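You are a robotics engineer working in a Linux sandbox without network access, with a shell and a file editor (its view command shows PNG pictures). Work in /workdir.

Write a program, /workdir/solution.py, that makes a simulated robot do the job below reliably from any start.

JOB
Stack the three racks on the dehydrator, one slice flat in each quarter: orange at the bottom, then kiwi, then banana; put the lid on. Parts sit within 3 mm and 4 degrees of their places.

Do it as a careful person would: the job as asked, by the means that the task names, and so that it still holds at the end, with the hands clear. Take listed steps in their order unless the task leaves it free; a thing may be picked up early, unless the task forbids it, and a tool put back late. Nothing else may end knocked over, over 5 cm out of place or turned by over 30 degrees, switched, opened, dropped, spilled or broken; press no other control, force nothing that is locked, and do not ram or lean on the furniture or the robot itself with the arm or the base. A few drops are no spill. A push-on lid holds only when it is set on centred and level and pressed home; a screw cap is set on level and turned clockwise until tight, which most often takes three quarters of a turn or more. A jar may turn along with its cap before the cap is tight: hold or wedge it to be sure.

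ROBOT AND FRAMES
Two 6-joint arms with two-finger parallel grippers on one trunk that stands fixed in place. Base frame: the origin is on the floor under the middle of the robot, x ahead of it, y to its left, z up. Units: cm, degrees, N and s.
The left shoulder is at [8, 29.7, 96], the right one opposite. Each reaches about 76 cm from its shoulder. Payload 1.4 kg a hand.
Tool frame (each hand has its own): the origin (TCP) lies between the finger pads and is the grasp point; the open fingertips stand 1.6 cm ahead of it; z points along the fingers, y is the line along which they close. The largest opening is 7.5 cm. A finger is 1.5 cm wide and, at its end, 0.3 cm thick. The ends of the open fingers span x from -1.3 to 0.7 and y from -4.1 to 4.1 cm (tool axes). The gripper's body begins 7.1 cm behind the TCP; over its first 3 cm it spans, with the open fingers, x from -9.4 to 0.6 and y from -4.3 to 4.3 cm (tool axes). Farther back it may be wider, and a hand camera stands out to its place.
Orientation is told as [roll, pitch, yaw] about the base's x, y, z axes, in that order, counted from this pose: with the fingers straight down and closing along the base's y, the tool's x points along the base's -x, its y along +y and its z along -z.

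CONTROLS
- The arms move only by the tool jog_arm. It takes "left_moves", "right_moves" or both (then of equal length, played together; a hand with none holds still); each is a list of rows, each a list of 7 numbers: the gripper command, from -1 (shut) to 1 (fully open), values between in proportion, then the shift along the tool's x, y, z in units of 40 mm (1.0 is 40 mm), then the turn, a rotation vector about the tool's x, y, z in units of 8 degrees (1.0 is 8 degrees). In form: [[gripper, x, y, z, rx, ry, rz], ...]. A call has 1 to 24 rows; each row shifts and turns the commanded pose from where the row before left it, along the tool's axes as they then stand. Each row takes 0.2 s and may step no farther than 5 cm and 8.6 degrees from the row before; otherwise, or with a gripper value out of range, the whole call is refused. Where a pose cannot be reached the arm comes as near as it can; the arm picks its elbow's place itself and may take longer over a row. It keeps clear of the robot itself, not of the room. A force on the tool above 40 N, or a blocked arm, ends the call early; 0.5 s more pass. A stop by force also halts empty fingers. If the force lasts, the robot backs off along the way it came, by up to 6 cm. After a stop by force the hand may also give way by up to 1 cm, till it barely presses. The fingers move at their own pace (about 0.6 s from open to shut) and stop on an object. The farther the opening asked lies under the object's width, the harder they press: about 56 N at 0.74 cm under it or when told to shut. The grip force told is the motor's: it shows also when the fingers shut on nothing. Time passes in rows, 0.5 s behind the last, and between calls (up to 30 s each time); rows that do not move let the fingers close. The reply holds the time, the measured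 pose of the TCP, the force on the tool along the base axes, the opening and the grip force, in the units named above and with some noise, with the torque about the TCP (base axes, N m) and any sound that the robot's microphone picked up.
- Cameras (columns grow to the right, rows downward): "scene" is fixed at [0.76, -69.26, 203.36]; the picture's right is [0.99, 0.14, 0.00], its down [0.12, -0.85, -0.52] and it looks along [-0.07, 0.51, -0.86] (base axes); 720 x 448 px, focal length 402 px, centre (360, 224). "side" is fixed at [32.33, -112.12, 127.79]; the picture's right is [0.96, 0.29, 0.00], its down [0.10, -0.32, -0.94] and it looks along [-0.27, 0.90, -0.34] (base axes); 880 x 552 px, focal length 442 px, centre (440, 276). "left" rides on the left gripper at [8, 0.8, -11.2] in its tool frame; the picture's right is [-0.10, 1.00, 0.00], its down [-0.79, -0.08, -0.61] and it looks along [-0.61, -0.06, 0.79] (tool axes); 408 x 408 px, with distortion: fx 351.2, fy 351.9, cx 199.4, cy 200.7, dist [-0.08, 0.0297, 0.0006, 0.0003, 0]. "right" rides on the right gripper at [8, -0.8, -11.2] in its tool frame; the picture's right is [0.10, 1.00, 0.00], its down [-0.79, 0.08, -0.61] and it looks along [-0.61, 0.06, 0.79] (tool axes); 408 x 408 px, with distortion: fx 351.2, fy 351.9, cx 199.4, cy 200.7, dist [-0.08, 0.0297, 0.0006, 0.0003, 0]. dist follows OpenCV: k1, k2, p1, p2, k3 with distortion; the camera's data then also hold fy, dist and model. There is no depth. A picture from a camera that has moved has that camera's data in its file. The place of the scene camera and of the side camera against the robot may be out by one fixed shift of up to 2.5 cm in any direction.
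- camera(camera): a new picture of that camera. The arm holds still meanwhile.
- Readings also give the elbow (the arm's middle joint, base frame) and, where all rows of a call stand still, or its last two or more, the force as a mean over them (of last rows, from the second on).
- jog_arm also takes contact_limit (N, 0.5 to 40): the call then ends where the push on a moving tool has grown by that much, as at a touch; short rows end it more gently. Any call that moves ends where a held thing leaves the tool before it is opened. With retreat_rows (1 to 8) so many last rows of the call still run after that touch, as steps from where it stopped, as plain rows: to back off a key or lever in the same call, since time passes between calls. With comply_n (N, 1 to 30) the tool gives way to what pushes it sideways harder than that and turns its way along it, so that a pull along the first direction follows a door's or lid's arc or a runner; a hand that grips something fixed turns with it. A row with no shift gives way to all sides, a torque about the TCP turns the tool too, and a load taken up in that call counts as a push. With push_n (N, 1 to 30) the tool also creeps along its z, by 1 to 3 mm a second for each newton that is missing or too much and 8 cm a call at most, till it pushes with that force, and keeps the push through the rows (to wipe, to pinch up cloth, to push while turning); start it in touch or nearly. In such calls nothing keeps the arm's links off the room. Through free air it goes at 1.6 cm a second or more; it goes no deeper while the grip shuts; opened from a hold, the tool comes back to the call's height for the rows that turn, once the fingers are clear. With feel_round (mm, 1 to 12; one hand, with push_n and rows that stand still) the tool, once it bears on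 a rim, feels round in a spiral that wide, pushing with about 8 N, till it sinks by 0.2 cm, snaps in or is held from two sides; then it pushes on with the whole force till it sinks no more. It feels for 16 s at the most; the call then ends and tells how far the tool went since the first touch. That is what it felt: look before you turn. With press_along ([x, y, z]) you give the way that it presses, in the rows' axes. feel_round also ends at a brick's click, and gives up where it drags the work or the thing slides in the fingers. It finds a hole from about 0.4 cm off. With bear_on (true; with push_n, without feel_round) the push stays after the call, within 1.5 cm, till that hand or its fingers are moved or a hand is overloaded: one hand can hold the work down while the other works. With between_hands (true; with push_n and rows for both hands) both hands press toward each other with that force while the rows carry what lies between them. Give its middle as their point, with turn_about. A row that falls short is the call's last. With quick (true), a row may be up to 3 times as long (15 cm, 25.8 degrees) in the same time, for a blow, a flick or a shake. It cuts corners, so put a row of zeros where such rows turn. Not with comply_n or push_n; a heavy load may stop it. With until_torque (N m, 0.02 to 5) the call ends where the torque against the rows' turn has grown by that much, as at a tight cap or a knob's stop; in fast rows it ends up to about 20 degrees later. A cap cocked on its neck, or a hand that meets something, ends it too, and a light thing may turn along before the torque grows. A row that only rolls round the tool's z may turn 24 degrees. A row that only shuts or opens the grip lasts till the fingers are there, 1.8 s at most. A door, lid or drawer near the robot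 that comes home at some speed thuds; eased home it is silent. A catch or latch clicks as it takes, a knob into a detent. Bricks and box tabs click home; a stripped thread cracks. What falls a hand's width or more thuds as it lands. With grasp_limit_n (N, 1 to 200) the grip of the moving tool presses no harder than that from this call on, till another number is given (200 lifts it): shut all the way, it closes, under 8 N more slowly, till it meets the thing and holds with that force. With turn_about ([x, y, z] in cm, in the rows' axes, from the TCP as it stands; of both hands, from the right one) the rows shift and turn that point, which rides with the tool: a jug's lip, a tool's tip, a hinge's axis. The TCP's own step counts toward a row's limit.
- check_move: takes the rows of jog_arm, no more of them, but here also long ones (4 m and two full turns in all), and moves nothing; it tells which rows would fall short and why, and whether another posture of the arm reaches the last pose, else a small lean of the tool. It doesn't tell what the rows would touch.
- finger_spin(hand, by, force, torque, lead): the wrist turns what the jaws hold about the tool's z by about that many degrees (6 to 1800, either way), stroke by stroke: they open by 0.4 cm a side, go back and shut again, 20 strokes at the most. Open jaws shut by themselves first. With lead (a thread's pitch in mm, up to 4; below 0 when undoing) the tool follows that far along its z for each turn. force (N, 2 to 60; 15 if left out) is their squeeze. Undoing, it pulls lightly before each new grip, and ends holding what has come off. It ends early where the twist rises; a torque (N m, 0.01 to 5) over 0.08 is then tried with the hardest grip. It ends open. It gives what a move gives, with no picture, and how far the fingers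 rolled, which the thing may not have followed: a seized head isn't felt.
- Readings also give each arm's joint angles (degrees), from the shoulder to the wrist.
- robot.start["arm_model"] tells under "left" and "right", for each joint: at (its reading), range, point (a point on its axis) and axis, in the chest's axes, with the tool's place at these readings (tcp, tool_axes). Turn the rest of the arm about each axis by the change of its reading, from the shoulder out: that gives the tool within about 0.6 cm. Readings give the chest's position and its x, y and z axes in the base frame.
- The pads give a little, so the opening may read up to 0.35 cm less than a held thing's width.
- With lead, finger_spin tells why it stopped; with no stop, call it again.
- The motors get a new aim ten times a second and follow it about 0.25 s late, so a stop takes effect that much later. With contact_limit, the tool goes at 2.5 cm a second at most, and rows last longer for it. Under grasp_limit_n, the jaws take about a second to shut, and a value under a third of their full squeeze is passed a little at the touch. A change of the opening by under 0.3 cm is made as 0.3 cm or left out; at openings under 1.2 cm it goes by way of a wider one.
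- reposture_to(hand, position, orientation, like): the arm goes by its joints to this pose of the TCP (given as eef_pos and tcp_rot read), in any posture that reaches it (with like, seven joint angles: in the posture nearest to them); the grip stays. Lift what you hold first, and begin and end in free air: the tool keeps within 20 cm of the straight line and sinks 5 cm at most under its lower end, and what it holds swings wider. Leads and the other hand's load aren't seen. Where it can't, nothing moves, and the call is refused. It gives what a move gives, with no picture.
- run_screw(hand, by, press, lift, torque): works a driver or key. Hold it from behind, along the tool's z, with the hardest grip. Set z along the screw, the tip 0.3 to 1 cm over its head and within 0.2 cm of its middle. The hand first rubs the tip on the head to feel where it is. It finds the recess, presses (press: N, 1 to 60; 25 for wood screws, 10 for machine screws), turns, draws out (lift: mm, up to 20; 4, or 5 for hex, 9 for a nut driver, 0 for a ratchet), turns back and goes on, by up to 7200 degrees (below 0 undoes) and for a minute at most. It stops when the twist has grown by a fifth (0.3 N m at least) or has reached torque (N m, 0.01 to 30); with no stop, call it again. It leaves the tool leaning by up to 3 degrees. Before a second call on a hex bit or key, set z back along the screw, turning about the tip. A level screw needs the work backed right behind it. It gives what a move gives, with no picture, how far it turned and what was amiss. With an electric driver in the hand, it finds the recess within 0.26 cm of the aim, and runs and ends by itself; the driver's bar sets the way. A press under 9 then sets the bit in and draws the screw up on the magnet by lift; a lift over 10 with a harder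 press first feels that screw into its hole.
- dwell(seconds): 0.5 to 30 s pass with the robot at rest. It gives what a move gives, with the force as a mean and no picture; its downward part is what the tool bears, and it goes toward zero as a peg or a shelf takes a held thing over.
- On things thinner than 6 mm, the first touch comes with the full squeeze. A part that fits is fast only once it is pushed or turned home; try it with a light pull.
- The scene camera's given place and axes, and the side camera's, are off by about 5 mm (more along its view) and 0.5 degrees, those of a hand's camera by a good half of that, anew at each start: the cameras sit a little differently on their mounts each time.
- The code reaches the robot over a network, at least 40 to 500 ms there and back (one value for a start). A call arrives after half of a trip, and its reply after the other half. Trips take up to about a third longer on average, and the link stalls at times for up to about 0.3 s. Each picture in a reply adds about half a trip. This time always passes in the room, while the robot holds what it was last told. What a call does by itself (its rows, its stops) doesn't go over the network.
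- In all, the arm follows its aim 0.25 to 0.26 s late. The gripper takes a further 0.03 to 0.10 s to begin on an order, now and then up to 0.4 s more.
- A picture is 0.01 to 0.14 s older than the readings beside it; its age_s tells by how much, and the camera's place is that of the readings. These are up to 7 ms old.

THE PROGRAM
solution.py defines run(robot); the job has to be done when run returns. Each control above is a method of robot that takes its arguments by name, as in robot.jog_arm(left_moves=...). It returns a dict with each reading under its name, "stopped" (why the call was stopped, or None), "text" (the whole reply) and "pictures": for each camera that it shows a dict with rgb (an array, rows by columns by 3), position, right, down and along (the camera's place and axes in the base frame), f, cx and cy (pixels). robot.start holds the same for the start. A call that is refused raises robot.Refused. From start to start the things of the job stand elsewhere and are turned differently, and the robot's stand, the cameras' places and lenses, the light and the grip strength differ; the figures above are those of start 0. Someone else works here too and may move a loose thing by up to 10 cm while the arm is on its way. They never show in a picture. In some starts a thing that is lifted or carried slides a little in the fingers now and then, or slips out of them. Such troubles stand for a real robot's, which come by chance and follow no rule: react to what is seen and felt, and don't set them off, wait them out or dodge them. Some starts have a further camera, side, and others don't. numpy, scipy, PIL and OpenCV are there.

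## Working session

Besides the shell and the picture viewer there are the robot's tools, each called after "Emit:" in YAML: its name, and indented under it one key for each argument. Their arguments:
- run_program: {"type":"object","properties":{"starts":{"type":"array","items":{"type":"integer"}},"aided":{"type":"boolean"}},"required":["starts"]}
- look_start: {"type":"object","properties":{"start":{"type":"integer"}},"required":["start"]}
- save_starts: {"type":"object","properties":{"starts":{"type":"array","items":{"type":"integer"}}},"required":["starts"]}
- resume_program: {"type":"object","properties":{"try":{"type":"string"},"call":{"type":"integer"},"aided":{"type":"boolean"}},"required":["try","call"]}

Start 0 reads:
time: 0.0
left_eef_pos: [29.22, 26.42, 99.07]
left_tcp_rot: [-0.2, 0.3, -0.2]
left_ft_force: [-0.7, -0.7, -0.4]
left_ft_torque: [0.0, 0.0, -0.01]
left_finger_gap: 7.49
left_grasp_force: 0.0
left_joint angles: [7.3, 1.6, 0.0, 100.6, 78.1, 89.8, 7.1]
left_elbow: [8.69, 29.69, 122.41]
right_eef_pos: [29.83, -39.62, 98.71]
right_tcp_rot: [-0.4, 0.3, -0.3]
right_ft_force: [0.4, 0.0, 0.5]
right_ft_torque: [-0.03, 0.01, -0.01]
right_finger_gap: 7.49
right_grasp_force: 0.0
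right_joint angles: [-18.6, 5.9, 0.0, 96.8, 77.5, 90.5, -18.3]
right_elbow: [10.5, -31.51, 122.3]
chest position: [-0.0, -0.01, 95.99]
chest axes: [[1.0, 0.0, 0.0], [0.0, 1.0, 0.0], [0.0, 0.0, 1.0]]
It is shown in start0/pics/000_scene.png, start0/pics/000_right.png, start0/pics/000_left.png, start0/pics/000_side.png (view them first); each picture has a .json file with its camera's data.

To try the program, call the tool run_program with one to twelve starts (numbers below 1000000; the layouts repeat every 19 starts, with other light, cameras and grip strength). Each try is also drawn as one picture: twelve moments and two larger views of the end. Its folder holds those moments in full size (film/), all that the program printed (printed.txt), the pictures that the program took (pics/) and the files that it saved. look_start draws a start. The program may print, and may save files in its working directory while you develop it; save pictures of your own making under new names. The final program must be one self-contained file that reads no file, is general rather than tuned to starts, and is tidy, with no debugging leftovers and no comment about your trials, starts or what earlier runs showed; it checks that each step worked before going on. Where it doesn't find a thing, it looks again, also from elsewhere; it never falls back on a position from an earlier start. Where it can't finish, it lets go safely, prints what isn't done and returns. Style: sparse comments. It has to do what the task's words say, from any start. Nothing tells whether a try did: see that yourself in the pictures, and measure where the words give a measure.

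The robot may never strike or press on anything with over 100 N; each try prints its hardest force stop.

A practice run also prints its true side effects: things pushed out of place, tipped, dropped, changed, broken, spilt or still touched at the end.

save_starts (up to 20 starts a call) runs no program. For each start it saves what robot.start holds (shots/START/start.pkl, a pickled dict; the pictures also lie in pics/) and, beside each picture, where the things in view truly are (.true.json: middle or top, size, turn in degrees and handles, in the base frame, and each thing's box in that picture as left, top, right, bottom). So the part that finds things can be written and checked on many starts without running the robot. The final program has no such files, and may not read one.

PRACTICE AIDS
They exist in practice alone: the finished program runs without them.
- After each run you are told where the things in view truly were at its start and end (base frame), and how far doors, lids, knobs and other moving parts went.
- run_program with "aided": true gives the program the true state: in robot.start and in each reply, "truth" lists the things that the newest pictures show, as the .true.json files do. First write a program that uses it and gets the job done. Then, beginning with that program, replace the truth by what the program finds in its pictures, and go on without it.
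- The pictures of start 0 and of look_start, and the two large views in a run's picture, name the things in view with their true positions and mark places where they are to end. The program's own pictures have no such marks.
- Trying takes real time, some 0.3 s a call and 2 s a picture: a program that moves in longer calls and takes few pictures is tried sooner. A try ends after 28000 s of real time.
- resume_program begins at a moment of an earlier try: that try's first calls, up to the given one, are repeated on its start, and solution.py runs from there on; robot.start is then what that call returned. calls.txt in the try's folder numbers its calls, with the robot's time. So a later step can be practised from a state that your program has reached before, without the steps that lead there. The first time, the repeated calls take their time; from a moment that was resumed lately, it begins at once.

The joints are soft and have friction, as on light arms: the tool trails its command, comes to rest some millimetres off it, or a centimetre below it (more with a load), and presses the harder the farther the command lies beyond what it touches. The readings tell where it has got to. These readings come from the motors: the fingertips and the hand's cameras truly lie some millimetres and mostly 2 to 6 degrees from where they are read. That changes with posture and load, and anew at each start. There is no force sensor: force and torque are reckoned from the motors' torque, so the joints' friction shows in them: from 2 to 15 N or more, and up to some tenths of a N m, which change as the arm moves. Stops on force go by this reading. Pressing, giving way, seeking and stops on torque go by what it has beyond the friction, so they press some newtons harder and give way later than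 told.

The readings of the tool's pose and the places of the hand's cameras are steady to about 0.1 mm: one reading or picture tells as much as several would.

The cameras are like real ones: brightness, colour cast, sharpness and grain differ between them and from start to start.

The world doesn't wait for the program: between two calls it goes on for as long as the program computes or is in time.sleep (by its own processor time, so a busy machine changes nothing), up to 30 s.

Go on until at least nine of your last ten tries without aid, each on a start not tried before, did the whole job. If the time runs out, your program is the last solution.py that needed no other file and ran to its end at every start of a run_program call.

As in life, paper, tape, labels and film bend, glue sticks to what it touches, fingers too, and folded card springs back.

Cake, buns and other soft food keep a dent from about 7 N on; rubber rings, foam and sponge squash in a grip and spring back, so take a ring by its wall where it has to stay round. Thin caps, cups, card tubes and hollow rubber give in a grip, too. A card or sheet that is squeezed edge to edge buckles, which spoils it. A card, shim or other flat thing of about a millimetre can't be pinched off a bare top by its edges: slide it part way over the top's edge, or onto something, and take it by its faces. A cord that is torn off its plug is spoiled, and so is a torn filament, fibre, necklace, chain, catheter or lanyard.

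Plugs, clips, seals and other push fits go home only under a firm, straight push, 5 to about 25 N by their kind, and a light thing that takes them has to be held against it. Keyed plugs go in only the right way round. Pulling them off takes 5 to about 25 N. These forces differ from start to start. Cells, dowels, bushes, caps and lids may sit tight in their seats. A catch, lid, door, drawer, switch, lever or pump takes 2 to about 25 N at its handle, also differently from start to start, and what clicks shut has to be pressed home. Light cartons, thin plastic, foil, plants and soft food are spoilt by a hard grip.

```bash
cd /workdir; ls -laR . | head -60; for f in start0/pics/*.json; do echo $f; cat $f; echo; done; nproc; free -g; python3 --version
```

```text
.:
total 16
drwxr-xr-x  4 agent agent 4096 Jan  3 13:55 .
drwxr-xr-x 22 root  root  4096 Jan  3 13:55 ..
drwxr-xr-x  2 agent agent 4096 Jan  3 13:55 pics
drwxr-xr-x  3 agent agent 4096 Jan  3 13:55 start0

./pics:
total 8
drwxr-xr-x 2 agent agent 4096 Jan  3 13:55 .
drwxr-xr-x 4 agent agent 4096 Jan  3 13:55 ..

./start0:
total 12
drwxr-xr-x 3 agent agent 4096 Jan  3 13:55 .
drwxr-xr-x 4 agent agent 4096 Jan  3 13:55 ..
drwxr-xr-x 2 agent agent 4096 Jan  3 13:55 pics

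./start0/pics:
total 1776
drwxr-xr-x 2 agent agent   4096 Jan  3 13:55 .
drwxr-xr-x 3 agent agent   4096 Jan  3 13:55 ..
-rw-r--r-- 1 agent agent    273 Jan  1  1970 000_left.json
-rw-r--r-- 1 agent agent 271762 Jan  1  1970 000_left.png
-rw-r--r-- 1 agent agent    270 Jan  1  1970 000_right.json
-rw-r--r-- 1 agent agent 232320 Jan  1  1970 000_right.png
-rw-r--r-- 1 agent agent    194 Jan  1  1970 000_scene.json
-rw-r--r-- 1 agent agent 557651 Jan  1  1970 000_scene.png
-rw-r--r-- 1 agent agent    197 Jan  1  1970 000_side.json
-rw-r--r-- 1 agent agent 724941 Jan  1  1970 000_side.png
start0/pics/000_left.json
{"position": [21.29, 27.34, 110.37], "right": [0.0989, 0.9951, -0.0041], "down": [0.7904, -0.076, 0.6078], "along": [0.6046, -0.0633, -0.7941], "f": 351.2, "cx": 199.4, "cy": 200.7, "fy": 351.9, "dist": [-0.08, 0.0297, 0.0006, 0.0003, 0], "model": "radial", "age_s": 0.046}
start0/pics/000_right.json
{"position": [21.82, -40.3, 109.93], "right": [-0.0938, 0.9956, -0.006], "down": [0.7909, 0.0781, 0.607], "along": [0.6048, 0.0522, -0.7946], "f": 351.2, "cx": 199.4, "cy": 200.7, "fy": 351.9, "dist": [-0.08, 0.0297, 0.0006, 0.0003, 0], "model": "radial", "age_s": 0.02}
start0/pics/000_scene.json
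{"position": [0.76, -69.26, 203.36], "right": [0.9897, 0.1432, 0.0], "down": [0.1226, -0.847, -0.5172], "along": [-0.0741, 0.5119, -0.8559], "f": 402.1, "cx": 360.0, "cy": 224.0, "age_s": 0.035}
start0/pics/000_side.json
{"position": [32.33, -112.12, 127.79], "right": [0.9585, 0.2852, 0.0], "down": [0.0963, -0.3238, -0.9412], "along": [-0.2684, 0.9021, -0.3378], "f": 441.6, "cx": 440.0, "cy": 276.0, "age_s": 0.037}
2
               total        used        free      shared  buff/cache   available
Mem:               3           0           3           0           0           3
Swap:              0           0           0
Python 3.13.15
```

View /workdir/start0/pics/000_scene.png

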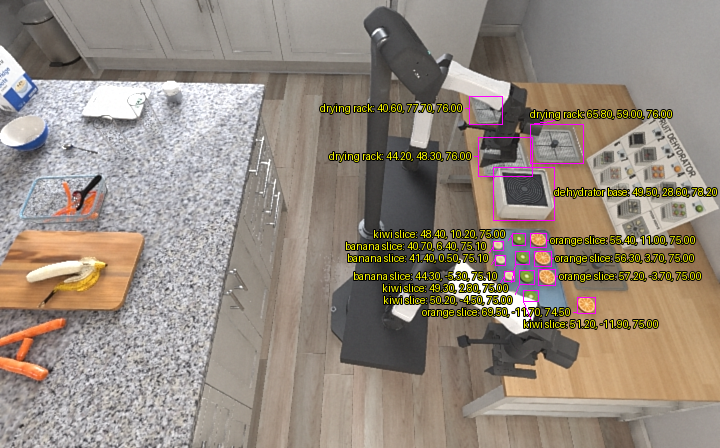

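View /workdir/start0/pics/000_side.png

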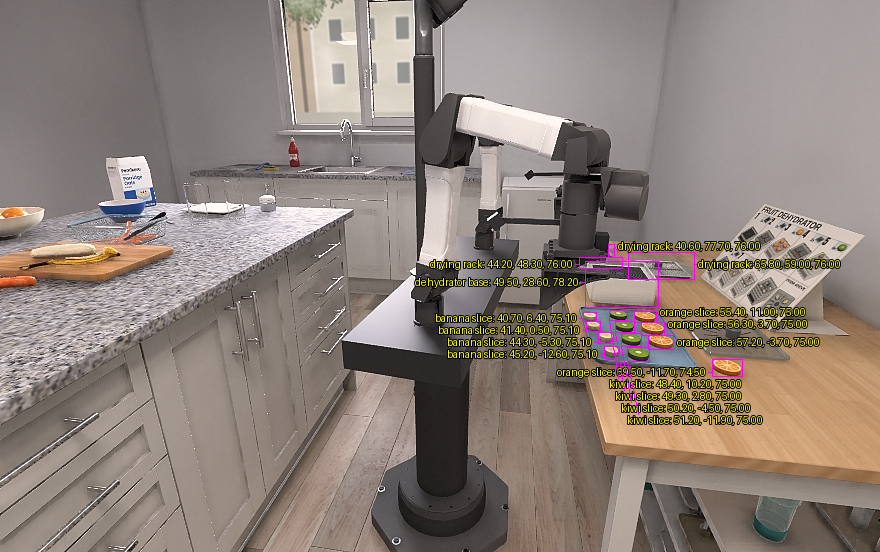

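View /workdir/start0/pics/000_left.png

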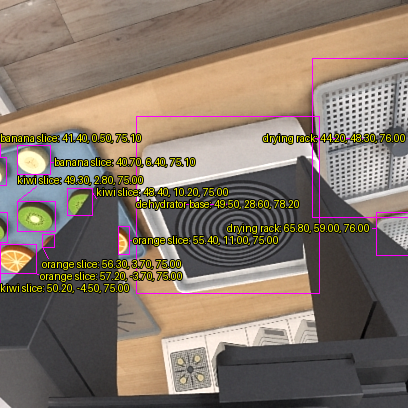

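View /workdir/start0/pics/000_right.png

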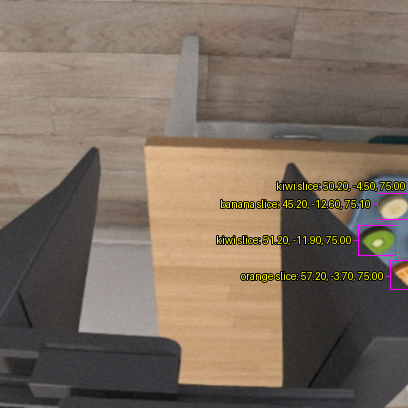

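Emit:
save_starts:
  starts: [0,1,2,3,4,5,6,7,8,9,10,11,12,13,14,15,16,17,18]

```text
shots/0: start.pkl, pics/000_scene.true.json, pics/000_right.true.json, pics/000_left.true.json, pics/000_side.true.json
shots/1: start.pkl, pics/000_scene.true.json, pics/000_right.true.json, pics/000_left.true.json, pics/000_side.true.json
shots/2: start.pkl, pics/000_scene.true.json, pics/000_right.true.json, pics/000_left.true.json, pics/000_side.true.json
shots/3: start.pkl, pics/000_scene.true.json, pics/000_right.true.json, pics/000_left.true.json, pics/000_side.true.json
shots/4: start.pkl, pics/000_scene.true.json, pics/000_right.true.json, pics/000_left.true.json, pics/000_side.true.json
shots/5: start.pkl, pics/000_scene.true.json, pics/000_right.true.json, pics/000_left.true.json, pics/000_side.true.json
shots/6: start.pkl, pics/000_scene.true.json, pics/000_right.true.json, pics/000_left.true.json, pics/000_side.true.json
shots/7: start.pkl, pics/000_scene.true.json, pics/000_right.true.json, pics/000_left.true.json, pics/000_side.true.json
shots/8: start.pkl, pics/000_scene.true.json, pics/000_right.true.json, pics/000_left.true.json, pics/000_side.true.json
shots/9: start.pkl, pics/000_scene.true.json, pics/000_right.true.json, pics/000_left.true.json, pics/000_side.true.json
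shots/10: start.pkl, pics/000_scene.true.json, pics/000_right.true.json, pics/000_left.true.json, pics/000_side.true.json
shots/11: start.pkl, pics/000_scene.true.json, pics/000_right.true.json, pics/000_left.true.json, pics/000_side.true.json
shots/12: start.pkl, pics/000_scene.true.json, pics/000_right.true.json, pics/000_left.true.json, pics/000_side.true.json
shots/13: start.pkl, pics/000_scene.true.json, pics/000_right.true.json, pics/000_left.true.json, pics/000_side.true.json
shots/14: start.pkl, pics/000_scene.true.json, pics/000_right.true.json, pics/000_left.true.json, pics/000_side.true.json
shots/15: start.pkl, pics/000_scene.true.json, pics/000_right.true.json, pics/000_left.true.json, pics/000_side.true.json
shots/16: start.pkl, pics/000_scene.true.json, pics/000_right.true.json, pics/000_left.true.json, pics/000_side.true.json
shots/17: start.pkl, pics/000_scene.true.json, pics/000_right.true.json, pics/000_left.true.json, pics/000_side.true.json
shots/18: start.pkl, pics/000_scene.true.json, pics/000_right.true.json, pics/000_left.true.json, pics/000_side.true.json
```

```bash
cd /workdir; ls shots/0 shots/0/pics; cat shots/0/pics/000_scene.true.json; echo; python3 -c "
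import pickle
d=pickle.load(open('shots/0/start.pkl','rb'))
for k,v in d.items():
    if k=='pictures':
        for c,p in v.items(): print(c,{a:(b if a!='rgb' else b.shape) for a,b in p.items()})
    else: print(k,v)
"; pip list 2>/dev/null
```

```text
shots/0:
pics
start.pkl

shots/0/pics:
000_left.json
000_left.png
000_left.true.json
000_right.json
000_right.png
000_right.true.json
000_scene.json
000_scene.png
000_scene.true.json
000_side.json
000_side.png
000_side.true.json
{"time_s": 0.0, "things": [{"name": "dehydrator base", "centre": [49.5, 28.6, 78.2], "size": [18.0, 18.0, 8.5], "yaw": 95.0, "tilt": 0, "foot_top_z": [74.0, 82.5], "box": [493, 167, 554, 220]}, {"name": "drying rack", "centre": [44.2, 48.3, 76.0], "size": [18.0, 18.0, 4.0], "yaw": -81.0, "tilt": 0, "foot_top_z": [74.0, 78.0], "box": [478, 137, 532, 176]}, {"name": "orange slice", "centre": [55.4, 11.0, 75.0], "size": [5.5, 5.5, 1.1], "yaw": 97.0, "tilt": 0, "foot_top_z": [74.5, 75.6], "box": [530, 233, 546, 247]}, {"name": "orange slice", "centre": [56.3, 3.7, 75.0], "size": [5.5, 5.5, 1.1], "yaw": 147.0, "tilt": 0, "foot_top_z": [74.5, 75.6], "box": [534, 251, 551, 266]}, {"name": "orange slice", "centre": [57.2, -3.7, 75.0], "size": [5.5, 5.5, 1.1], "yaw": -163.0, "tilt": 0, "foot_top_z": [74.5, 75.6], "box": [538, 269, 555, 285]}, {"name": "orange slice", "centre": [69.5, -11.7, 74.5], "size": [5.5, 5.5, 1.1], "yaw": -106.0, "tilt": 0, "foot_top_z": [74.0, 75.1], "box": [577, 297, 595, 313]}, {"name": "drying rack", "centre": [65.8, 59.0, 76.0], "size": [18.0, 18.0, 4.0], "yaw": -84.0, "tilt": 0, "foot_top_z": [74.0, 78.0], "box": [530, 124, 583, 163]}, {"name": "kiwi slice", "centre": [48.4, 10.2, 75.0], "size": [4.6, 4.6, 1.1], "yaw": 97.0, "tilt": 0, "foot_top_z": [74.5, 75.6], "box": [512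, 233, 525, 245]}, {"name": "kiwi slice", "centre": [49.3, 2.8, 75.0], "size": [4.6, 4.6, 1.1], "yaw": 147.0, "tilt": 0, "foot_top_z": [74.5, 75.6], "box": [515, 251, 529, 264]}, {"name": "kiwi slice", "centre": [50.2, -4.5, 75.0], "size": [4.6, 4.6, 1.1], "yaw": -163.0, "tilt": 0, "foot_top_z": [74.5, 75.6], "box": [519, 270, 534, 284]}, {"name": "kiwi slice", "centre": [51.2, -11.9, 75.0], "size": [4.6, 4.6, 1.1], "yaw": -113.0, "tilt": 0, "foot_top_z": [74.5, 75.6], "box": [523, 290, 538, 301]}, {"name": "drying rack", "centre": [40.6, 77.7, 76.0], "size": [18.0, 18.0, 4.0], "yaw": -77.0, "tilt": 0, "foot_top_z": [74.0, 78.0], "box": [469, 96, 502, 124]}, {"name": "banana slice", "centre": [40.7, 6.4, 75.1], "size": [3.3, 3.3, 1.3], "yaw": 14.0, "tilt": 0, "foot_top_z": [74.5, 75.8], "box": [493, 241, 503, 250]}, {"name": "banana slice", "centre": [41.4, 0.5, 75.1], "size": [3.3, 3.3, 1.3], "yaw": 44.0, "tilt": 0, "foot_top_z": [74.5, 75.8], "box": [495, 255, 505, 265]}, {"name": "banana slice", "centre": [44.3, -5.3, 75.1], "size": [3.3, 3.3, 1.3], "yaw": -163.0, "tilt": 0, "foot_top_z": [74.5, 75.8], "box": [504, 271, 514, 281]}, {"name": "banana slice", "centre": [45.2, -12.6, 75.1], "size": [3.3, 3.3, 1.3], "yaw": -113.0, "tilt": 0, "foot_top_z": [74.5, 75.8]}]}
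stopped None
text time: 0.0
left_eef_pos: [29.22, 26.42, 99.07]
left_tcp_rot: [-0.2, 0.3, -0.2]
left_ft_force: [-0.7, -0.7, -0.4]
left_ft_torque: [0.0, 0.0, -0.01]
left_finger_gap: 7.49
left_grasp_force: 0.0
left_joint angles: [7.3, 1.6, 0.0, 100.6, 78.1, 89.8, 7.1]
left_elbow: [8.69, 29.69, 122.41]
right_eef_pos: [29.83, -39.62, 98.71]
right_tcp_rot: [-0.4, 0.3, -0.3]
right_ft_force: [0.4, 0.0, 0.5]
right_ft_torque: [-0.03, 0.01, -0.01]
right_finger_gap: 7.49
right_grasp_force: 0.0
right_joint angles: [-18.6, 5.9, 0.0, 96.8, 77.5, 90.5, -18.3]
right_elbow: [10.5, -31.51, 122.3]
chest position: [-0.0, -0.01, 95.99]
chest axes: [[1.0, 0.0, 0.0], [0.0, 1.0, 0.0], [0.0, 0.0, 1.0]]
time 0.0
left_eef_pos [29.22, 26.42, 99.07]
left_tcp_rot [-0.2, 0.3, -0.2]
left_ft_force [-0.7, -0.7, -0.4]
left_ft_torque [0.0, 0.0, -0.01]
left_finger_gap 7.49
left_grasp_force 0.0
left_joint angles [7.3, 1.6, 0.0, 100.6, 78.1, 89.8, 7.1]
left_elbow [8.69, 29.69, 122.41]
right_eef_pos [29.83, -39.62, 98.71]
right_tcp_rot [-0.4, 0.3, -0.3]
right_ft_force [0.4, 0.0, 0.5]
right_ft_torque [-0.03, 0.01, -0.01]
right_finger_gap 7.49
right_grasp_force 0.0
right_joint angles [-18.6, 5.9, 0.0, 96.8, 77.5, 90.5, -18.3]
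right_elbow [10.5, -31.51, 122.3]
chest position [-0.0, -0.01, 95.99]
chest axes [[1.0, 0.0, 0.0], [0.0, 1.0, 0.0], [0.0, 0.0, 1.0]]
scene {'position': array([  0.76, -69.26, 203.36]), 'right': array([0.9897, 0.1432, 0.    ]), 'down': array([ 0.1226, -0.847 , -0.5172]), 'along': array([-0.0741,  0.5119, -0.8559]), 'f': 402.1, 'cx': 360.0, 'cy': 224.0, 'age_s': 0.035, 'rgb': (448, 720, 3)}
right {'position': array([ 21.82, -40.3 , 109.93]), 'right': array([-0.0938,  0.9956, -0.006 ]), 'down': array([0.7909, 0.0781, 0.607 ]), 'along': array([ 0.6048,  0.0522, -0.7946]), 'f': 351.2, 'cx': 199.4, 'cy': 200.7, 'fy': 351.9, 'dist': array([-0.08  ,  0.0297,  0.0006,  0.0003,  0.    ]), 'model': 'radial', 'age_s': 0.02, 'rgb': (408, 408, 3)}
left {'position': array([ 21.29,  27.34, 110.37]), 'right': array([ 0.0989,  0.9951, -0.0041]), 'down': array([ 0.7904, -0.076 ,  0.6078]), 'along': array([ 0.6046, -0.0633, -0.7941]), 'f': 351.2, 'cx': 199.4, 'cy': 200.7, 'fy': 351.9, 'dist': array([-0.08  ,  0.0297,  0.0006,  0.0003,  0.    ]), 'model': 'radial', 'age_s': 0.046, 'rgb': (408, 408, 3)}
side {'position': array([  32.33, -112.12,  127.79]), 'right': array([0.9585, 0.2852, 0.    ]), 'down': array([ 0.0963, -0.3238, -0.9412]), 'along': array([-0.2684,  0.9021, -0.3378]), 'f': 441.6, 'cx': 440.0, 'cy': 276.0, 'age_s': 0.037, 'rgb': (552, 880, 3)}
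arm_model {'left': {'at': [7.26, 1.62, 0.0, 100.58, 78.08, 89.75, 7.09], 'range': [[-148.0, 173.0], [-88.0, 118.0], [0.0, 0.0], [2.0, 175.0], [-88.0, 88.0], [2.0, 178.0], [-118.0, 118.0]], 'point': [[6.0, 30.0, -4.09], [7.98, 29.74, 0.0], [7.98, 29.74, 0.0], [8.72, 29.65, 26.39], [33.74, 26.46, 27.08], [37.62, 25.97, 19.66], [33.68, 26.46, 16.15]], 'axis': [[0.0, 0.0, -1.0], [0.1264, 0.992, 0.0], [0.0, 0.0, 0.0], [0.1264, 0.992, 0.0], [0.1264, 0.992, 0.0], [0.992, -0.1264, -0.0048], [0.0053, 0.0037, 1.0]], 'slides': [False, False, False, False, False, False, False], 'tcp': [29.21, 26.42, 3.07], 'tool_axes': [[-1.0, 0.003, 0.0053], [0.003, 1.0, -0.0037], [-0.0053, -0.0037, -1.0]]}, 'right': {'at': [-18.61, 5.89, 0.0, 96.83, 77.46, 90.47, -18.31], 'range': [[-148.0, 173.0], [-88.0, 118.0], [0.0, 0.0], [2.0, 175.0], [-88.0, 88.0], [2.0, 178.0], [-118.0, 118.0]], 'point': [[6.0, -30.0, -4.09], [7.9, -30.64, 0.0], [7.9, -30.64, 0.0], [10.46, -31.5, 26.26], [34.37, -39.55, 26.72], [38.09, -40.8, 19.31], [34.32, -39.57, 15.79]], 'axis': [[0.0, 0.0, 1.0], [0.3191, 0.9477, 0.0], [0.0, 0.0, 0.0], [0.3191, 0.9477, 0.0], [0.3191, 0.9477, 0.0], [-0.9477, 0.3191, 0.0031], [-0.0055, -0.0068, -1.0]], 'slides': [False, False, False, False, False, False, False], 'tcp': [29.85, -39.63, 2.71], 'tool_axes': [[-1.0, 0.0052, 0.0055], [0.0051, 1.0, -0.0069], [-0.0055, -0.0068, -1.0]]}}
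```

```bash
cd /workdir; python3 -c "
import numpy, scipy, cv2, PIL; print(numpy.__version__, scipy.__version__, cv2.__version__, PIL.__version__)"
mkdir -p v; cat > tools.py <<'EOF'
import pickle, json, numpy as np, cv2, glob, os
def load(s): return pickle.load(open(f'/workdir/shots/{s}/start.pkl','rb'))
def truth(s):
    out=[]
    for f in glob.glob(f'/workdir/shots/{s}/pics/*.true.json'):
        for t in json.load(open(f))['things']:
            if not any(t['name']==o['name'] and t.get('centre')==o.get('centre') for o in out): out.append(t)
    return out
def save(name,rgb): cv2.imwrite(f'/workdir/v/{name}.png',np.ascontiguousarray(rgb[...,::-1]))
def grid(ims,n):
    h=max(i.shape[0] for i in ims); w=max(i.shape[1] for i in ims)
    rows=(len(ims)+n-1)//n
    g=np.zeros((rows*h,n*w,3),np.uint8)
    for k,i in enumerate(ims):
        if i.ndim==2: i=np.dstack([i]*3)
        g[k//n*h:k//n*h+i.shape[0],k%n*w:k%n*w+i.shape[1]]=i
    return g
EOF
python3 -c "
from tools import *
for s in range(19):
    d=load(s); print(s, list(d['pictures']), d['left_eef_pos'], d['right_eef_pos'], d['chest position'], d['pictures']['scene']['position'], d['pictures']['scene']['f'], d['pictures']['scene']['rgb'].shape)
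    for t in sorted(truth(s),key=lambda t:t['name']): print('    ',t['name'],t.get('centre'),t.get('size'),t.get('yaw'),t.get('foot_top_z'), {k:v for k,v in t.items() if k not in('name','centre','size','yaw','foot_top_z','box','tilt')} or '')
" > v/all.txt; head -120 v/all.txt; grep -v '^ ' v/all.txt
```

```text
2.3.5 1.16.1 4.12.0 12.3.0
0 ['scene', 'right', 'left', 'side'] [29.22, 26.42, 99.07] [29.83, -39.62, 98.71] [-0.0, -0.01, 95.99] [  0.76 -69.26 203.36] 402.1 (448, 720, 3)
     banana slice [40.7, 6.4, 75.1] [3.3, 3.3, 1.3] 14.0 [74.5, 75.8] 
     banana slice [41.4, 0.5, 75.1] [3.3, 3.3, 1.3] 44.0 [74.5, 75.8] 
     banana slice [44.3, -5.3, 75.1] [3.3, 3.3, 1.3] -163.0 [74.5, 75.8] 
     banana slice [45.2, -12.6, 75.1] [3.3, 3.3, 1.3] -113.0 [74.5, 75.8] 
     dehydrator base [49.5, 28.6, 78.2] [18.0, 18.0, 8.5] 95.0 [74.0, 82.5] 
     drying rack [44.2, 48.3, 76.0] [18.0, 18.0, 4.0] -81.0 [74.0, 78.0] 
     drying rack [65.8, 59.0, 76.0] [18.0, 18.0, 4.0] -84.0 [74.0, 78.0] 
     drying rack [40.6, 77.7, 76.0] [18.0, 18.0, 4.0] -77.0 [74.0, 78.0] 
     kiwi slice [48.4, 10.2, 75.0] [4.6, 4.6, 1.1] 97.0 [74.5, 75.6] 
     kiwi slice [49.3, 2.8, 75.0] [4.6, 4.6, 1.1] 147.0 [74.5, 75.6] 
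     kiwi slice [50.2, -4.5, 75.0] [4.6, 4.6, 1.1] -163.0 [74.5, 75.6] 
     kiwi slice [51.2, -11.9, 75.0] [4.6, 4.6, 1.1] -113.0 [74.5, 75.6] 
     orange slice [55.4, 11.0, 75.0] [5.5, 5.5, 1.1] 97.0 [74.5, 75.6] 
     orange slice [56.3, 3.7, 75.0] [5.5, 5.5, 1.1] 147.0 [74.5, 75.6] 
     orange slice [57.2, -3.7, 75.0] [5.5, 5.5, 1.1] -163.0 [74.5, 75.6] 
     orange slice [69.5, -11.7, 74.5] [5.5, 5.5, 1.1] -106.0 [74.0, 75.1] 
1 ['scene', 'right', 'left', 'side'] [32.1, 23.3, 98.96] [29.7, -39.79, 98.73] [0.01, -0.01, 96.0] [ 28.99 -57.26 208.94] 413.9 (448, 720, 3)
     banana slice [43.2, 9.9, 75.1] [3.3, 3.3, 1.3] 87.0 [74.5, 75.8] 
     banana slice [42.8, 2.5, 75.1] [3.3, 3.3, 1.3] 137.0 [74.5, 75.8] 
     banana slice [42.4, -4.9, 75.1] [3.3, 3.3, 1.3] -173.0 [74.5, 75.8] 
     banana slice [42.0, -12.3, 75.1] [3.3, 3.3, 1.3] -123.0 [74.5, 75.8] 
     dehydrator base [50.6, 27.7, 78.2] [18.0, 18.0, 8.5] -89.0 [74.0, 82.5] 
     drying rack [48.6, 51.5, 76.0] [18.0, 18.0, 4.0] -94.0 [74.0, 78.0] 
     drying rack [72.8, 58.5, 76.0] [18.0, 18.0, 4.0] -177.0 [74.0, 78.0] 
     drying rack [49.1, 74.2, 76.0] [18.0, 18.0, 4.0] -15.0 [74.0, 78.0] 
     kiwi slice [49.1, 9.6, 75.0] [4.6, 4.6, 1.1] 87.0 [74.5, 75.6] 
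     kiwi slice [48.8, 2.2, 75.0] [4.6, 4.6, 1.1] 137.0 [74.5, 75.6] 
     kiwi slice [48.4, -5.2, 75.0] [4.6, 4.6, 1.1] -173.0 [74.5, 75.6] 
     kiwi slice [48.0, -12.6, 75.0] [4.6, 4.6, 1.1] -123.0 [74.5, 75.6] 
     orange slice [56.1, 9.2, 75.0] [5.5, 5.5, 1.1] 87.0 [74.5, 75.6] 
     orange slice [55.8, 1.8, 75.0] [5.5, 5.5, 1.1] 137.0 [74.5, 75.6] 
     orange slice [55.4, -5.6, 75.0] [5.5, 5.5, 1.1] -173.0 [74.5, 75.6] 
     orange slice [55.0, -13.0, 75.0] [5.5, 5.5, 1.1] -123.0 [74.5, 75.6] 
2 ['scene', 'right', 'left', 'side'] [28.35, 34.7, 102.61] [27.29, 0.7, 99.06] [0.0, -0.01, 96.0] [-77.41 103.98 193.78] 496.1 (448, 720, 3)
     banana slice [39.4, 20.4, 75.1] [3.3, 3.3, 1.3] 122.0 [74.5, 75.8] 
     banana slice [43.3, 14.1, 75.1] [3.3, 3.3, 1.3] 172.0 [74.5, 75.8] 
     banana slice [47.2, 7.8, 75.1] [3.3, 3.3, 1.3] -138.0 [74.5, 75.8] 
     banana slice [51.1, 1.5, 75.1] [3.3, 3.3, 1.3] -88.0 [74.5, 75.8] 
     dehydrator base [38.4, 40.6, 78.2] [18.0, 18.0, 8.5] -48.0 [74.0, 82.5] 
     drying rack [21.3, 57.2, 76.0] [18.0, 18.0, 4.0] -62.0 [74.0, 78.0] 
     drying rack [40.4, 68.1, 76.0] [18.0, 18.0, 4.0] 39.0 [74.0, 78.0] 
     drying rack [10.2, 79.5, 76.0] [18.0, 18.0, 4.0] 106.0 [74.0, 78.0] 
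     kiwi slice [44.6, 23.5, 75.0] [4.6, 4.6, 1.1] 122.0 [74.5, 75.6] 
     kiwi slice [48.4, 17.2, 75.0] [4.6, 4.6, 1.1] 172.0 [74.5, 75.6] 
     kiwi slice [52.3, 10.9, 75.0] [4.6, 4.6, 1.1] -138.0 [74.5, 75.6] 
     kiwi slice [56.2, 4.6, 75.0] [4.6, 4.6, 1.1] -88.0 [74.5, 75.6] 
     orange slice [50.5, 27.2, 75.0] [5.5, 5.5, 1.1] 122.0 [74.5, 75.6] 
     orange slice [54.4, 20.9, 75.0] [5.5, 5.5, 1.1] 172.0 [74.5, 75.6] 
     orange slice [58.3, 14.6, 75.0] [5.5, 5.5, 1.1] -138.0 [74.5, 75.6] 
     orange slice [62.1, 8.3, 75.0] [5.5, 5.5, 1.1] -88.0 [74.5, 75.6] 
3 ['scene', 'right', 'left', 'side'] [31.23, 12.08, 99.04] [25.05, -47.61, 98.99] [0.01, -0.01, 96.0] [-25.86 136.6  164.94] 482.2 (448, 720, 3)
     banana slice [43.1, -8.2, 75.1] [3.3, 3.3, 1.3] 90.0 [74.5, 75.8] 
     banana slice [43.1, -15.6, 75.1] [3.3, 3.3, 1.3] 140.0 [74.5, 75.8] 
     banana slice [43.1, -23.0, 75.1] [3.3, 3.3, 1.3] -170.0 [74.5, 75.8] 
     banana slice [41.0, -31.9, 75.1] [3.3, 3.3, 1.3] 151.0 [74.5, 75.8] 
     dehydrator base [55.7, 9.7, 78.2] [18.0, 18.0, 8.5] 179.0 [74.0, 82.5] 
     drying rack [48.6, 34.1, 76.0] [18.0, 18.0, 4.0] -99.0 [74.0, 78.0] 
     drying rack [72.0, 34.9, 76.0] [18.0, 18.0, 4.0] 167.0 [74.0, 78.0] 
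     drying rack [53.5, 60.7, 76.0] [18.0, 18.0, 4.0] 144.0 [74.0, 78.0] 
     kiwi slice [49.1, -8.2, 75.0] [4.6, 4.6, 1.1] 90.0 [74.5, 75.6] 
     kiwi slice [49.1, -15.6, 75.0] [4.6, 4.6, 1.1] 140.0 [74.5, 75.6] 
     kiwi slice [49.1, -23.0, 75.0] [4.6, 4.6, 1.1] -170.0 [74.5, 75.6] 
     kiwi slice [49.1, -30.4, 75.0] [4.6, 4.6, 1.1] -120.0 [74.5, 75.6] 
     orange slice [56.1, -8.2, 75.0] [5.5, 5.5, 1.1] 90.0 [74.5, 75.6] 
     orange slice [56.1, -15.6, 75.0] [5.5, 5.5, 1.1] 140.0 [74.5, 75.6] 
     orange slice [56.1, -23.0, 75.0] [5.5, 5.5, 1.1] -170.0 [74.5, 75.6] 
     orange slice [56.1, -30.4, 75.0] [5.5, 5.5, 1.1] -120.0 [74.5, 75.6] 
4 ['scene', 'right', 'left', 'side'] [32.63, 22.27, 98.93] [26.96, -4.02, 99.02] [-0.01, -0.0, 95.99] [ -4.9  167.52 192.32] 494.3 (448, 720, 3)
     banana slice [30.7, 9.6, 75.1] [3.3, 3.3, 1.3] -147.0 [74.5, 75.8] 
     banana slice [28.7, 3.1, 75.1] [3.3, 3.3, 1.3] 108.0 [74.5, 75.8] 
     banana slice [24.8, -3.2, 75.1] [3.3, 3.3, 1.3] 158.0 [74.5, 75.8] 
     banana slice [21.0, -9.5, 75.1] [3.3, 3.3, 1.3] -152.0 [74.5, 75.8] 
     dehydrator base [49.3, 18.4, 78.2] [18.0, 18.0, 8.5] -115.0 [74.0, 82.5] 
     drying rack [57.2, 41.3, 76.0] [18.0, 18.0, 4.0] -120.0 [74.0, 78.0] 
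     drying rack [77.0, 28.9, 76.0] [18.0, 18.0, 4.0] 140.0 [74.0, 78.0] 
     drying rack [75.2, 57.7, 76.0] [18.0, 18.0, 4.0] -53.0 [74.0, 78.0] 
     kiwi slice [37.7, 6.2, 75.0] [4.6, 4.6, 1.1] 58.0 [74.5, 75.6] 
     kiwi slice [33.8, -0.1, 75.0] [4.6, 4.6, 1.1] 108.0 [74.5, 75.6] 
     kiwi slice [29.9, -6.4, 75.0] [4.6, 4.6, 1.1] 158.0 [74.5, 75.6] 
     kiwi slice [26.1, -12.7, 75.0] [4.6, 4.6, 1.1] -152.0 [74.5, 75.6] 
     orange slice [43.7, 2.5, 75.0] [5.5, 5.5, 1.1] 58.0 [74.5, 75.6] 
     orange slice [39.8, -3.8, 75.0] [5.5, 5.5, 1.1] 108.0 [74.5, 75.6] 
     orange slice [35.9, -10.1, 75.0] [5.5, 5.5, 1.1] 158.0 [74.5, 75.6] 
     orange slice [32.0, -16.4, 75.0] [5.5, 5.5, 1.1] -152.0 [74.5, 75.6] 
5 ['scene', 'right', 'left', 'side'] [29.83, 40.58, 98.96] [31.51, -34.82, 98.92] [-0.0, -0.0, 96.01] [-30.96 162.94 159.03] 436.6 (448, 720, 3)
     banana slice [33.1, 22.9, 75.1] [3.3, 3.3, 1.3] 79.0 [74.5, 75.8] 
     banana slice [31.7, 15.6, 75.1] [3.3, 3.3, 1.3] 129.0 [74.5, 75.8] 
     banana slice [30.2, 8.4, 75.1] [3.3, 3.3, 1.3] 179.0 [74.5, 75.8] 
     banana slice [28.8, 1.1, 75.1] [3.3, 3.3, 1.3] -131.0 [74.5, 75.8] 
     dehydrator base [44.5, 38.1, 78.2] [18.0, 18.0, 8.5] -112.0 [74.0, 82.5] 
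     drying rack [46.8, 61.3, 76.0] [18.0, 18.0, 4.0] -99.0 [74.0, 78.0] 
     drying rack [70.3, 64.1, 76.0] [18.0, 18.0, 4.0] 12.0 [74.0, 78.0] 
     drying rack [48.8, 84.8, 76.0] [18.0, 18.0, 4.0] -169.0 [74.0, 78.0] 
     kiwi slice [38.9, 21.8, 75.0] [4.6, 4.6, 1.1] 79.0 [74.5, 75.6] 
     kiwi slice [37.5, 14.5, 75.0] [4.6, 4.6, 1.1] 129.0 [74.5, 75.6] 
     kiwi slice [36.1, 7.2, 75.0] [4.6, 4.6, 1.1] 179.0 [74.5, 75.6] 
     kiwi slice [34.7, 0.0, 75.0] [4.6, 4.6, 1.1] -131.0 [74.5, 75.6] 
     orange slice [45.8, 20.4, 75.0] [5.5, 5.5, 1.1] 79.0 [74.5, 75.6] 
     orange slice [44.4, 13.2, 75.0] [5.5, 5.5, 1.1] 129.0 [74.5, 75.6] 
     orange slice [43.0, 5.9, 75.0] [5.5, 5.5, 1.1] 179.0 [74.5, 75.6] 
     orange slice [50.8, -6.6, 74.5] [5.5, 5.5, 1.1] 113.0 [74.0, 75.1] 
6 ['scene', 'right', 'left', 'side'] [33.31, 21.27, 98.94] [27.69, -43.75, 102.05] [0.01, 0.02, 96.01] [-41.37 127.29 175.29] 461.7 (448, 720, 3)
     banana slice [44.2, 1.0, 75.1] [3.3, 3.3, 1.3] 92.0 [74.5, 75.8] 
     banana slice [44.5, -6.4, 75.1] [3.3, 3.3, 1.3] 142.0 [74.5, 75.8] 
     banana slice [44.7, -13.8, 75.1] [3.3, 3.3, 1.3] -168.0 [74.5, 75.8] 
     banana slice [45.0, -21.2, 75.1] [3.3, 3.3, 1.3] -118.0 [74.5, 75.8] 
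     dehydrator base [53.6, 19.1, 78.2] [18.0, 18.0, 8.5] -82.0 [74.0, 82.5] 
     drying rack [47.8, 40.6, 76.0] [18.0, 18.0, 4.0] -86.0 [74.0, 78.0] 
     drying rack [72.1, 43.9, 76.0] [18.0, 18.0, 4.0] 17.0 [74.0, 78.0] 
     drying rack [46.9, 62.8, 76.0] [18.0, 18.0, 4.0] -101.0 [74.0, 78.0] 
     kiwi slice [50.2, 1.2, 75.0] [4.6, 4.6, 1.1] 92.0 [74.5, 75.6] 
     kiwi slice [50.5, -6.2, 75.0] [4.6, 4.6, 1.1] 142.0 [74.5, 75.6] 
     kiwi slice [50.7, -13.6, 75.0] [4.6, 4.6, 1.1] -168.0 [74.5, 75.6] 
     kiwi slice [51.0, -21.0, 75.0] [4.6, 4.6, 1.1] -118.0 [74.5, 75.6] 
     orange slice [57.2, 1.4, 75.0] [5.5, 5.5, 1.1] 92.0 [74.5, 75.6] 
     orange slice [57.5, -6.0, 75.0] [5.5, 5.5, 1.1] 142.0 [74.5, 75.6] 
     orange slice [57.7, -13.3, 75.0] [5.5, 5.5, 1.1] -168.0 [74.5, 75.6] 
     orange slice [58.0, -20.7, 75.0] [5.5, 5.5, 1.1] -118.0 [74.5, 75.6] 
7 ['scene', 'right', 'left', 'side'] [28.69, 17.29, 98.97] [28.41, -42.83, 101.24] [-0.0, 0.01, 96.0] [ -1.56 170.48 190.72] 569.6 (448, 720, 3)
0 ['scene', 'right', 'left', 'side'] [29.22, 26.42, 99.07] [29.83, -39.62, 98.71] [-0.0, -0.01, 95.99] [  0.76 -69.26 203.36] 402.1 (448, 720, 3)
1 ['scene', 'right', 'left', 'side'] [32.1, 23.3, 98.96] [29.7, -39.79, 98.73] [0.01, -0.01, 96.0] [ 28.99 -57.26 208.94] 413.9 (448, 720, 3)
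2 ['scene', 'right', 'left', 'side'] [28.35, 34.7, 102.61] [27.29, 0.7, 99.06] [0.0, -0.01, 96.0] [-77.41 103.98 193.78] 496.1 (448, 720, 3)
3 ['scene', 'right', 'left', 'side'] [31.23, 12.08, 99.04] [25.05, -47.61, 98.99] [0.01, -0.01, 96.0] [-25.86 136.6  164.94] 482.2 (448, 720, 3)
4 ['scene', 'right', 'left', 'side'] [32.63, 22.27, 98.93] [26.96, -4.02, 99.02] [-0.01, -0.0, 95.99] [ -4.9  167.52 192.32] 494.3 (448, 720, 3)
5 ['scene', 'right', 'left', 'side'] [29.83, 40.58, 98.96] [31.51, -34.82, 98.92] [-0.0, -0.0, 96.01] [-30.96 162.94 159.03] 436.6 (448, 720, 3)
6 ['scene', 'right', 'left', 'side'] [33.31, 21.27, 98.94] [27.69, -43.75, 102.05] [0.01, 0.02, 96.01] [-41.37 127.29 175.29] 461.7 (448, 720, 3)
7 ['scene', 'right', 'left', 'side'] [28.69, 17.29, 98.97] [28.41, -42.83, 101.24] [-0.0, 0.01, 96.0] [ -1.56 170.48 190.72] 569.6 (448, 720, 3)
8 ['scene', 'right', 'left', 'side'] [30.72, 32.86, 98.97] [39.89, -30.14, 88.44] [-0.01, 0.01, 95.99] [-53.54 144.9  179.01] 448.5 (448, 720, 3)
9 ['scene', 'right', 'left', 'side'] [25.49, 34.99, 99.03] [39.94, -30.04, 88.46] [-0.01, 0.01, 96.0] [-48.59 139.24 183.62] 433.9 (448, 720, 3)
10 ['scene', 'right', 'left', 'side'] [25.98, 8.46, 98.99] [28.55, -17.3, 98.98] [0.03, -0.0, 96.0] [  -7.89 -111.4   217.91] 491.6 (448, 720, 3)
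11 ['scene', 'right', 'left', 'side'] [30.24, 31.64, 98.98] [27.77, 3.4, 98.9] [-0.01, -0.01, 95.99] [-47.15 188.24 204.34] 601.4 (448, 720, 3)
12 ['scene', 'right', 'left', 'side'] [27.11, 3.78, 98.96] [22.69, -50.0, 98.95] [-0.01, -0.0, 96.0] [  8.79 112.03 192.45] 475.6 (448, 720, 3)
13 ['scene', 'right', 'left', 'side'] [31.83, 40.66, 98.98] [39.98, -30.15, 88.47] [-0.0, 0.0, 95.98] [-42.98 -71.62 183.77] 420.2 (448, 720, 3)
14 ['scene', 'right', 'left', 'side'] [30.56, 13.38, 101.37] [25.89, -46.4, 98.95] [0.01, -0.01, 95.99] [  8.16 139.39 164.48] 453.2 (448, 720, 3)
15 ['scene', 'right', 'left', 'side'] [31.62, 23.56, 98.98] [30.19, -39.33, 98.83] [0.0, 0.0, 95.99] [-74.61 157.91 179.92] 549.4 (448, 720, 3)
16 ['scene', 'right', 'left', 'side'] [32.32, 34.66, 99.08] [30.38, -38.59, 98.76] [-0.01, -0.02, 96.0] [ -0.49 -60.5  205.6 ] 403.1 (448, 720, 3)
17 ['scene', 'right', 'left', 'side'] [33.12, 21.63, 98.97] [28.4, -42.53, 98.75] [0.03, -0.01, 96.0] [-99.74 -46.95 171.6 ] 416.4 (448, 720, 3)
18 ['scene', 'right', 'left', 'side'] [29.4, 16.06, 98.97] [27.66, -44.21, 98.91] [-0.0, 0.0, 95.98] [ 46.5  126.16 166.33] 460.6 (448, 720, 3)
```

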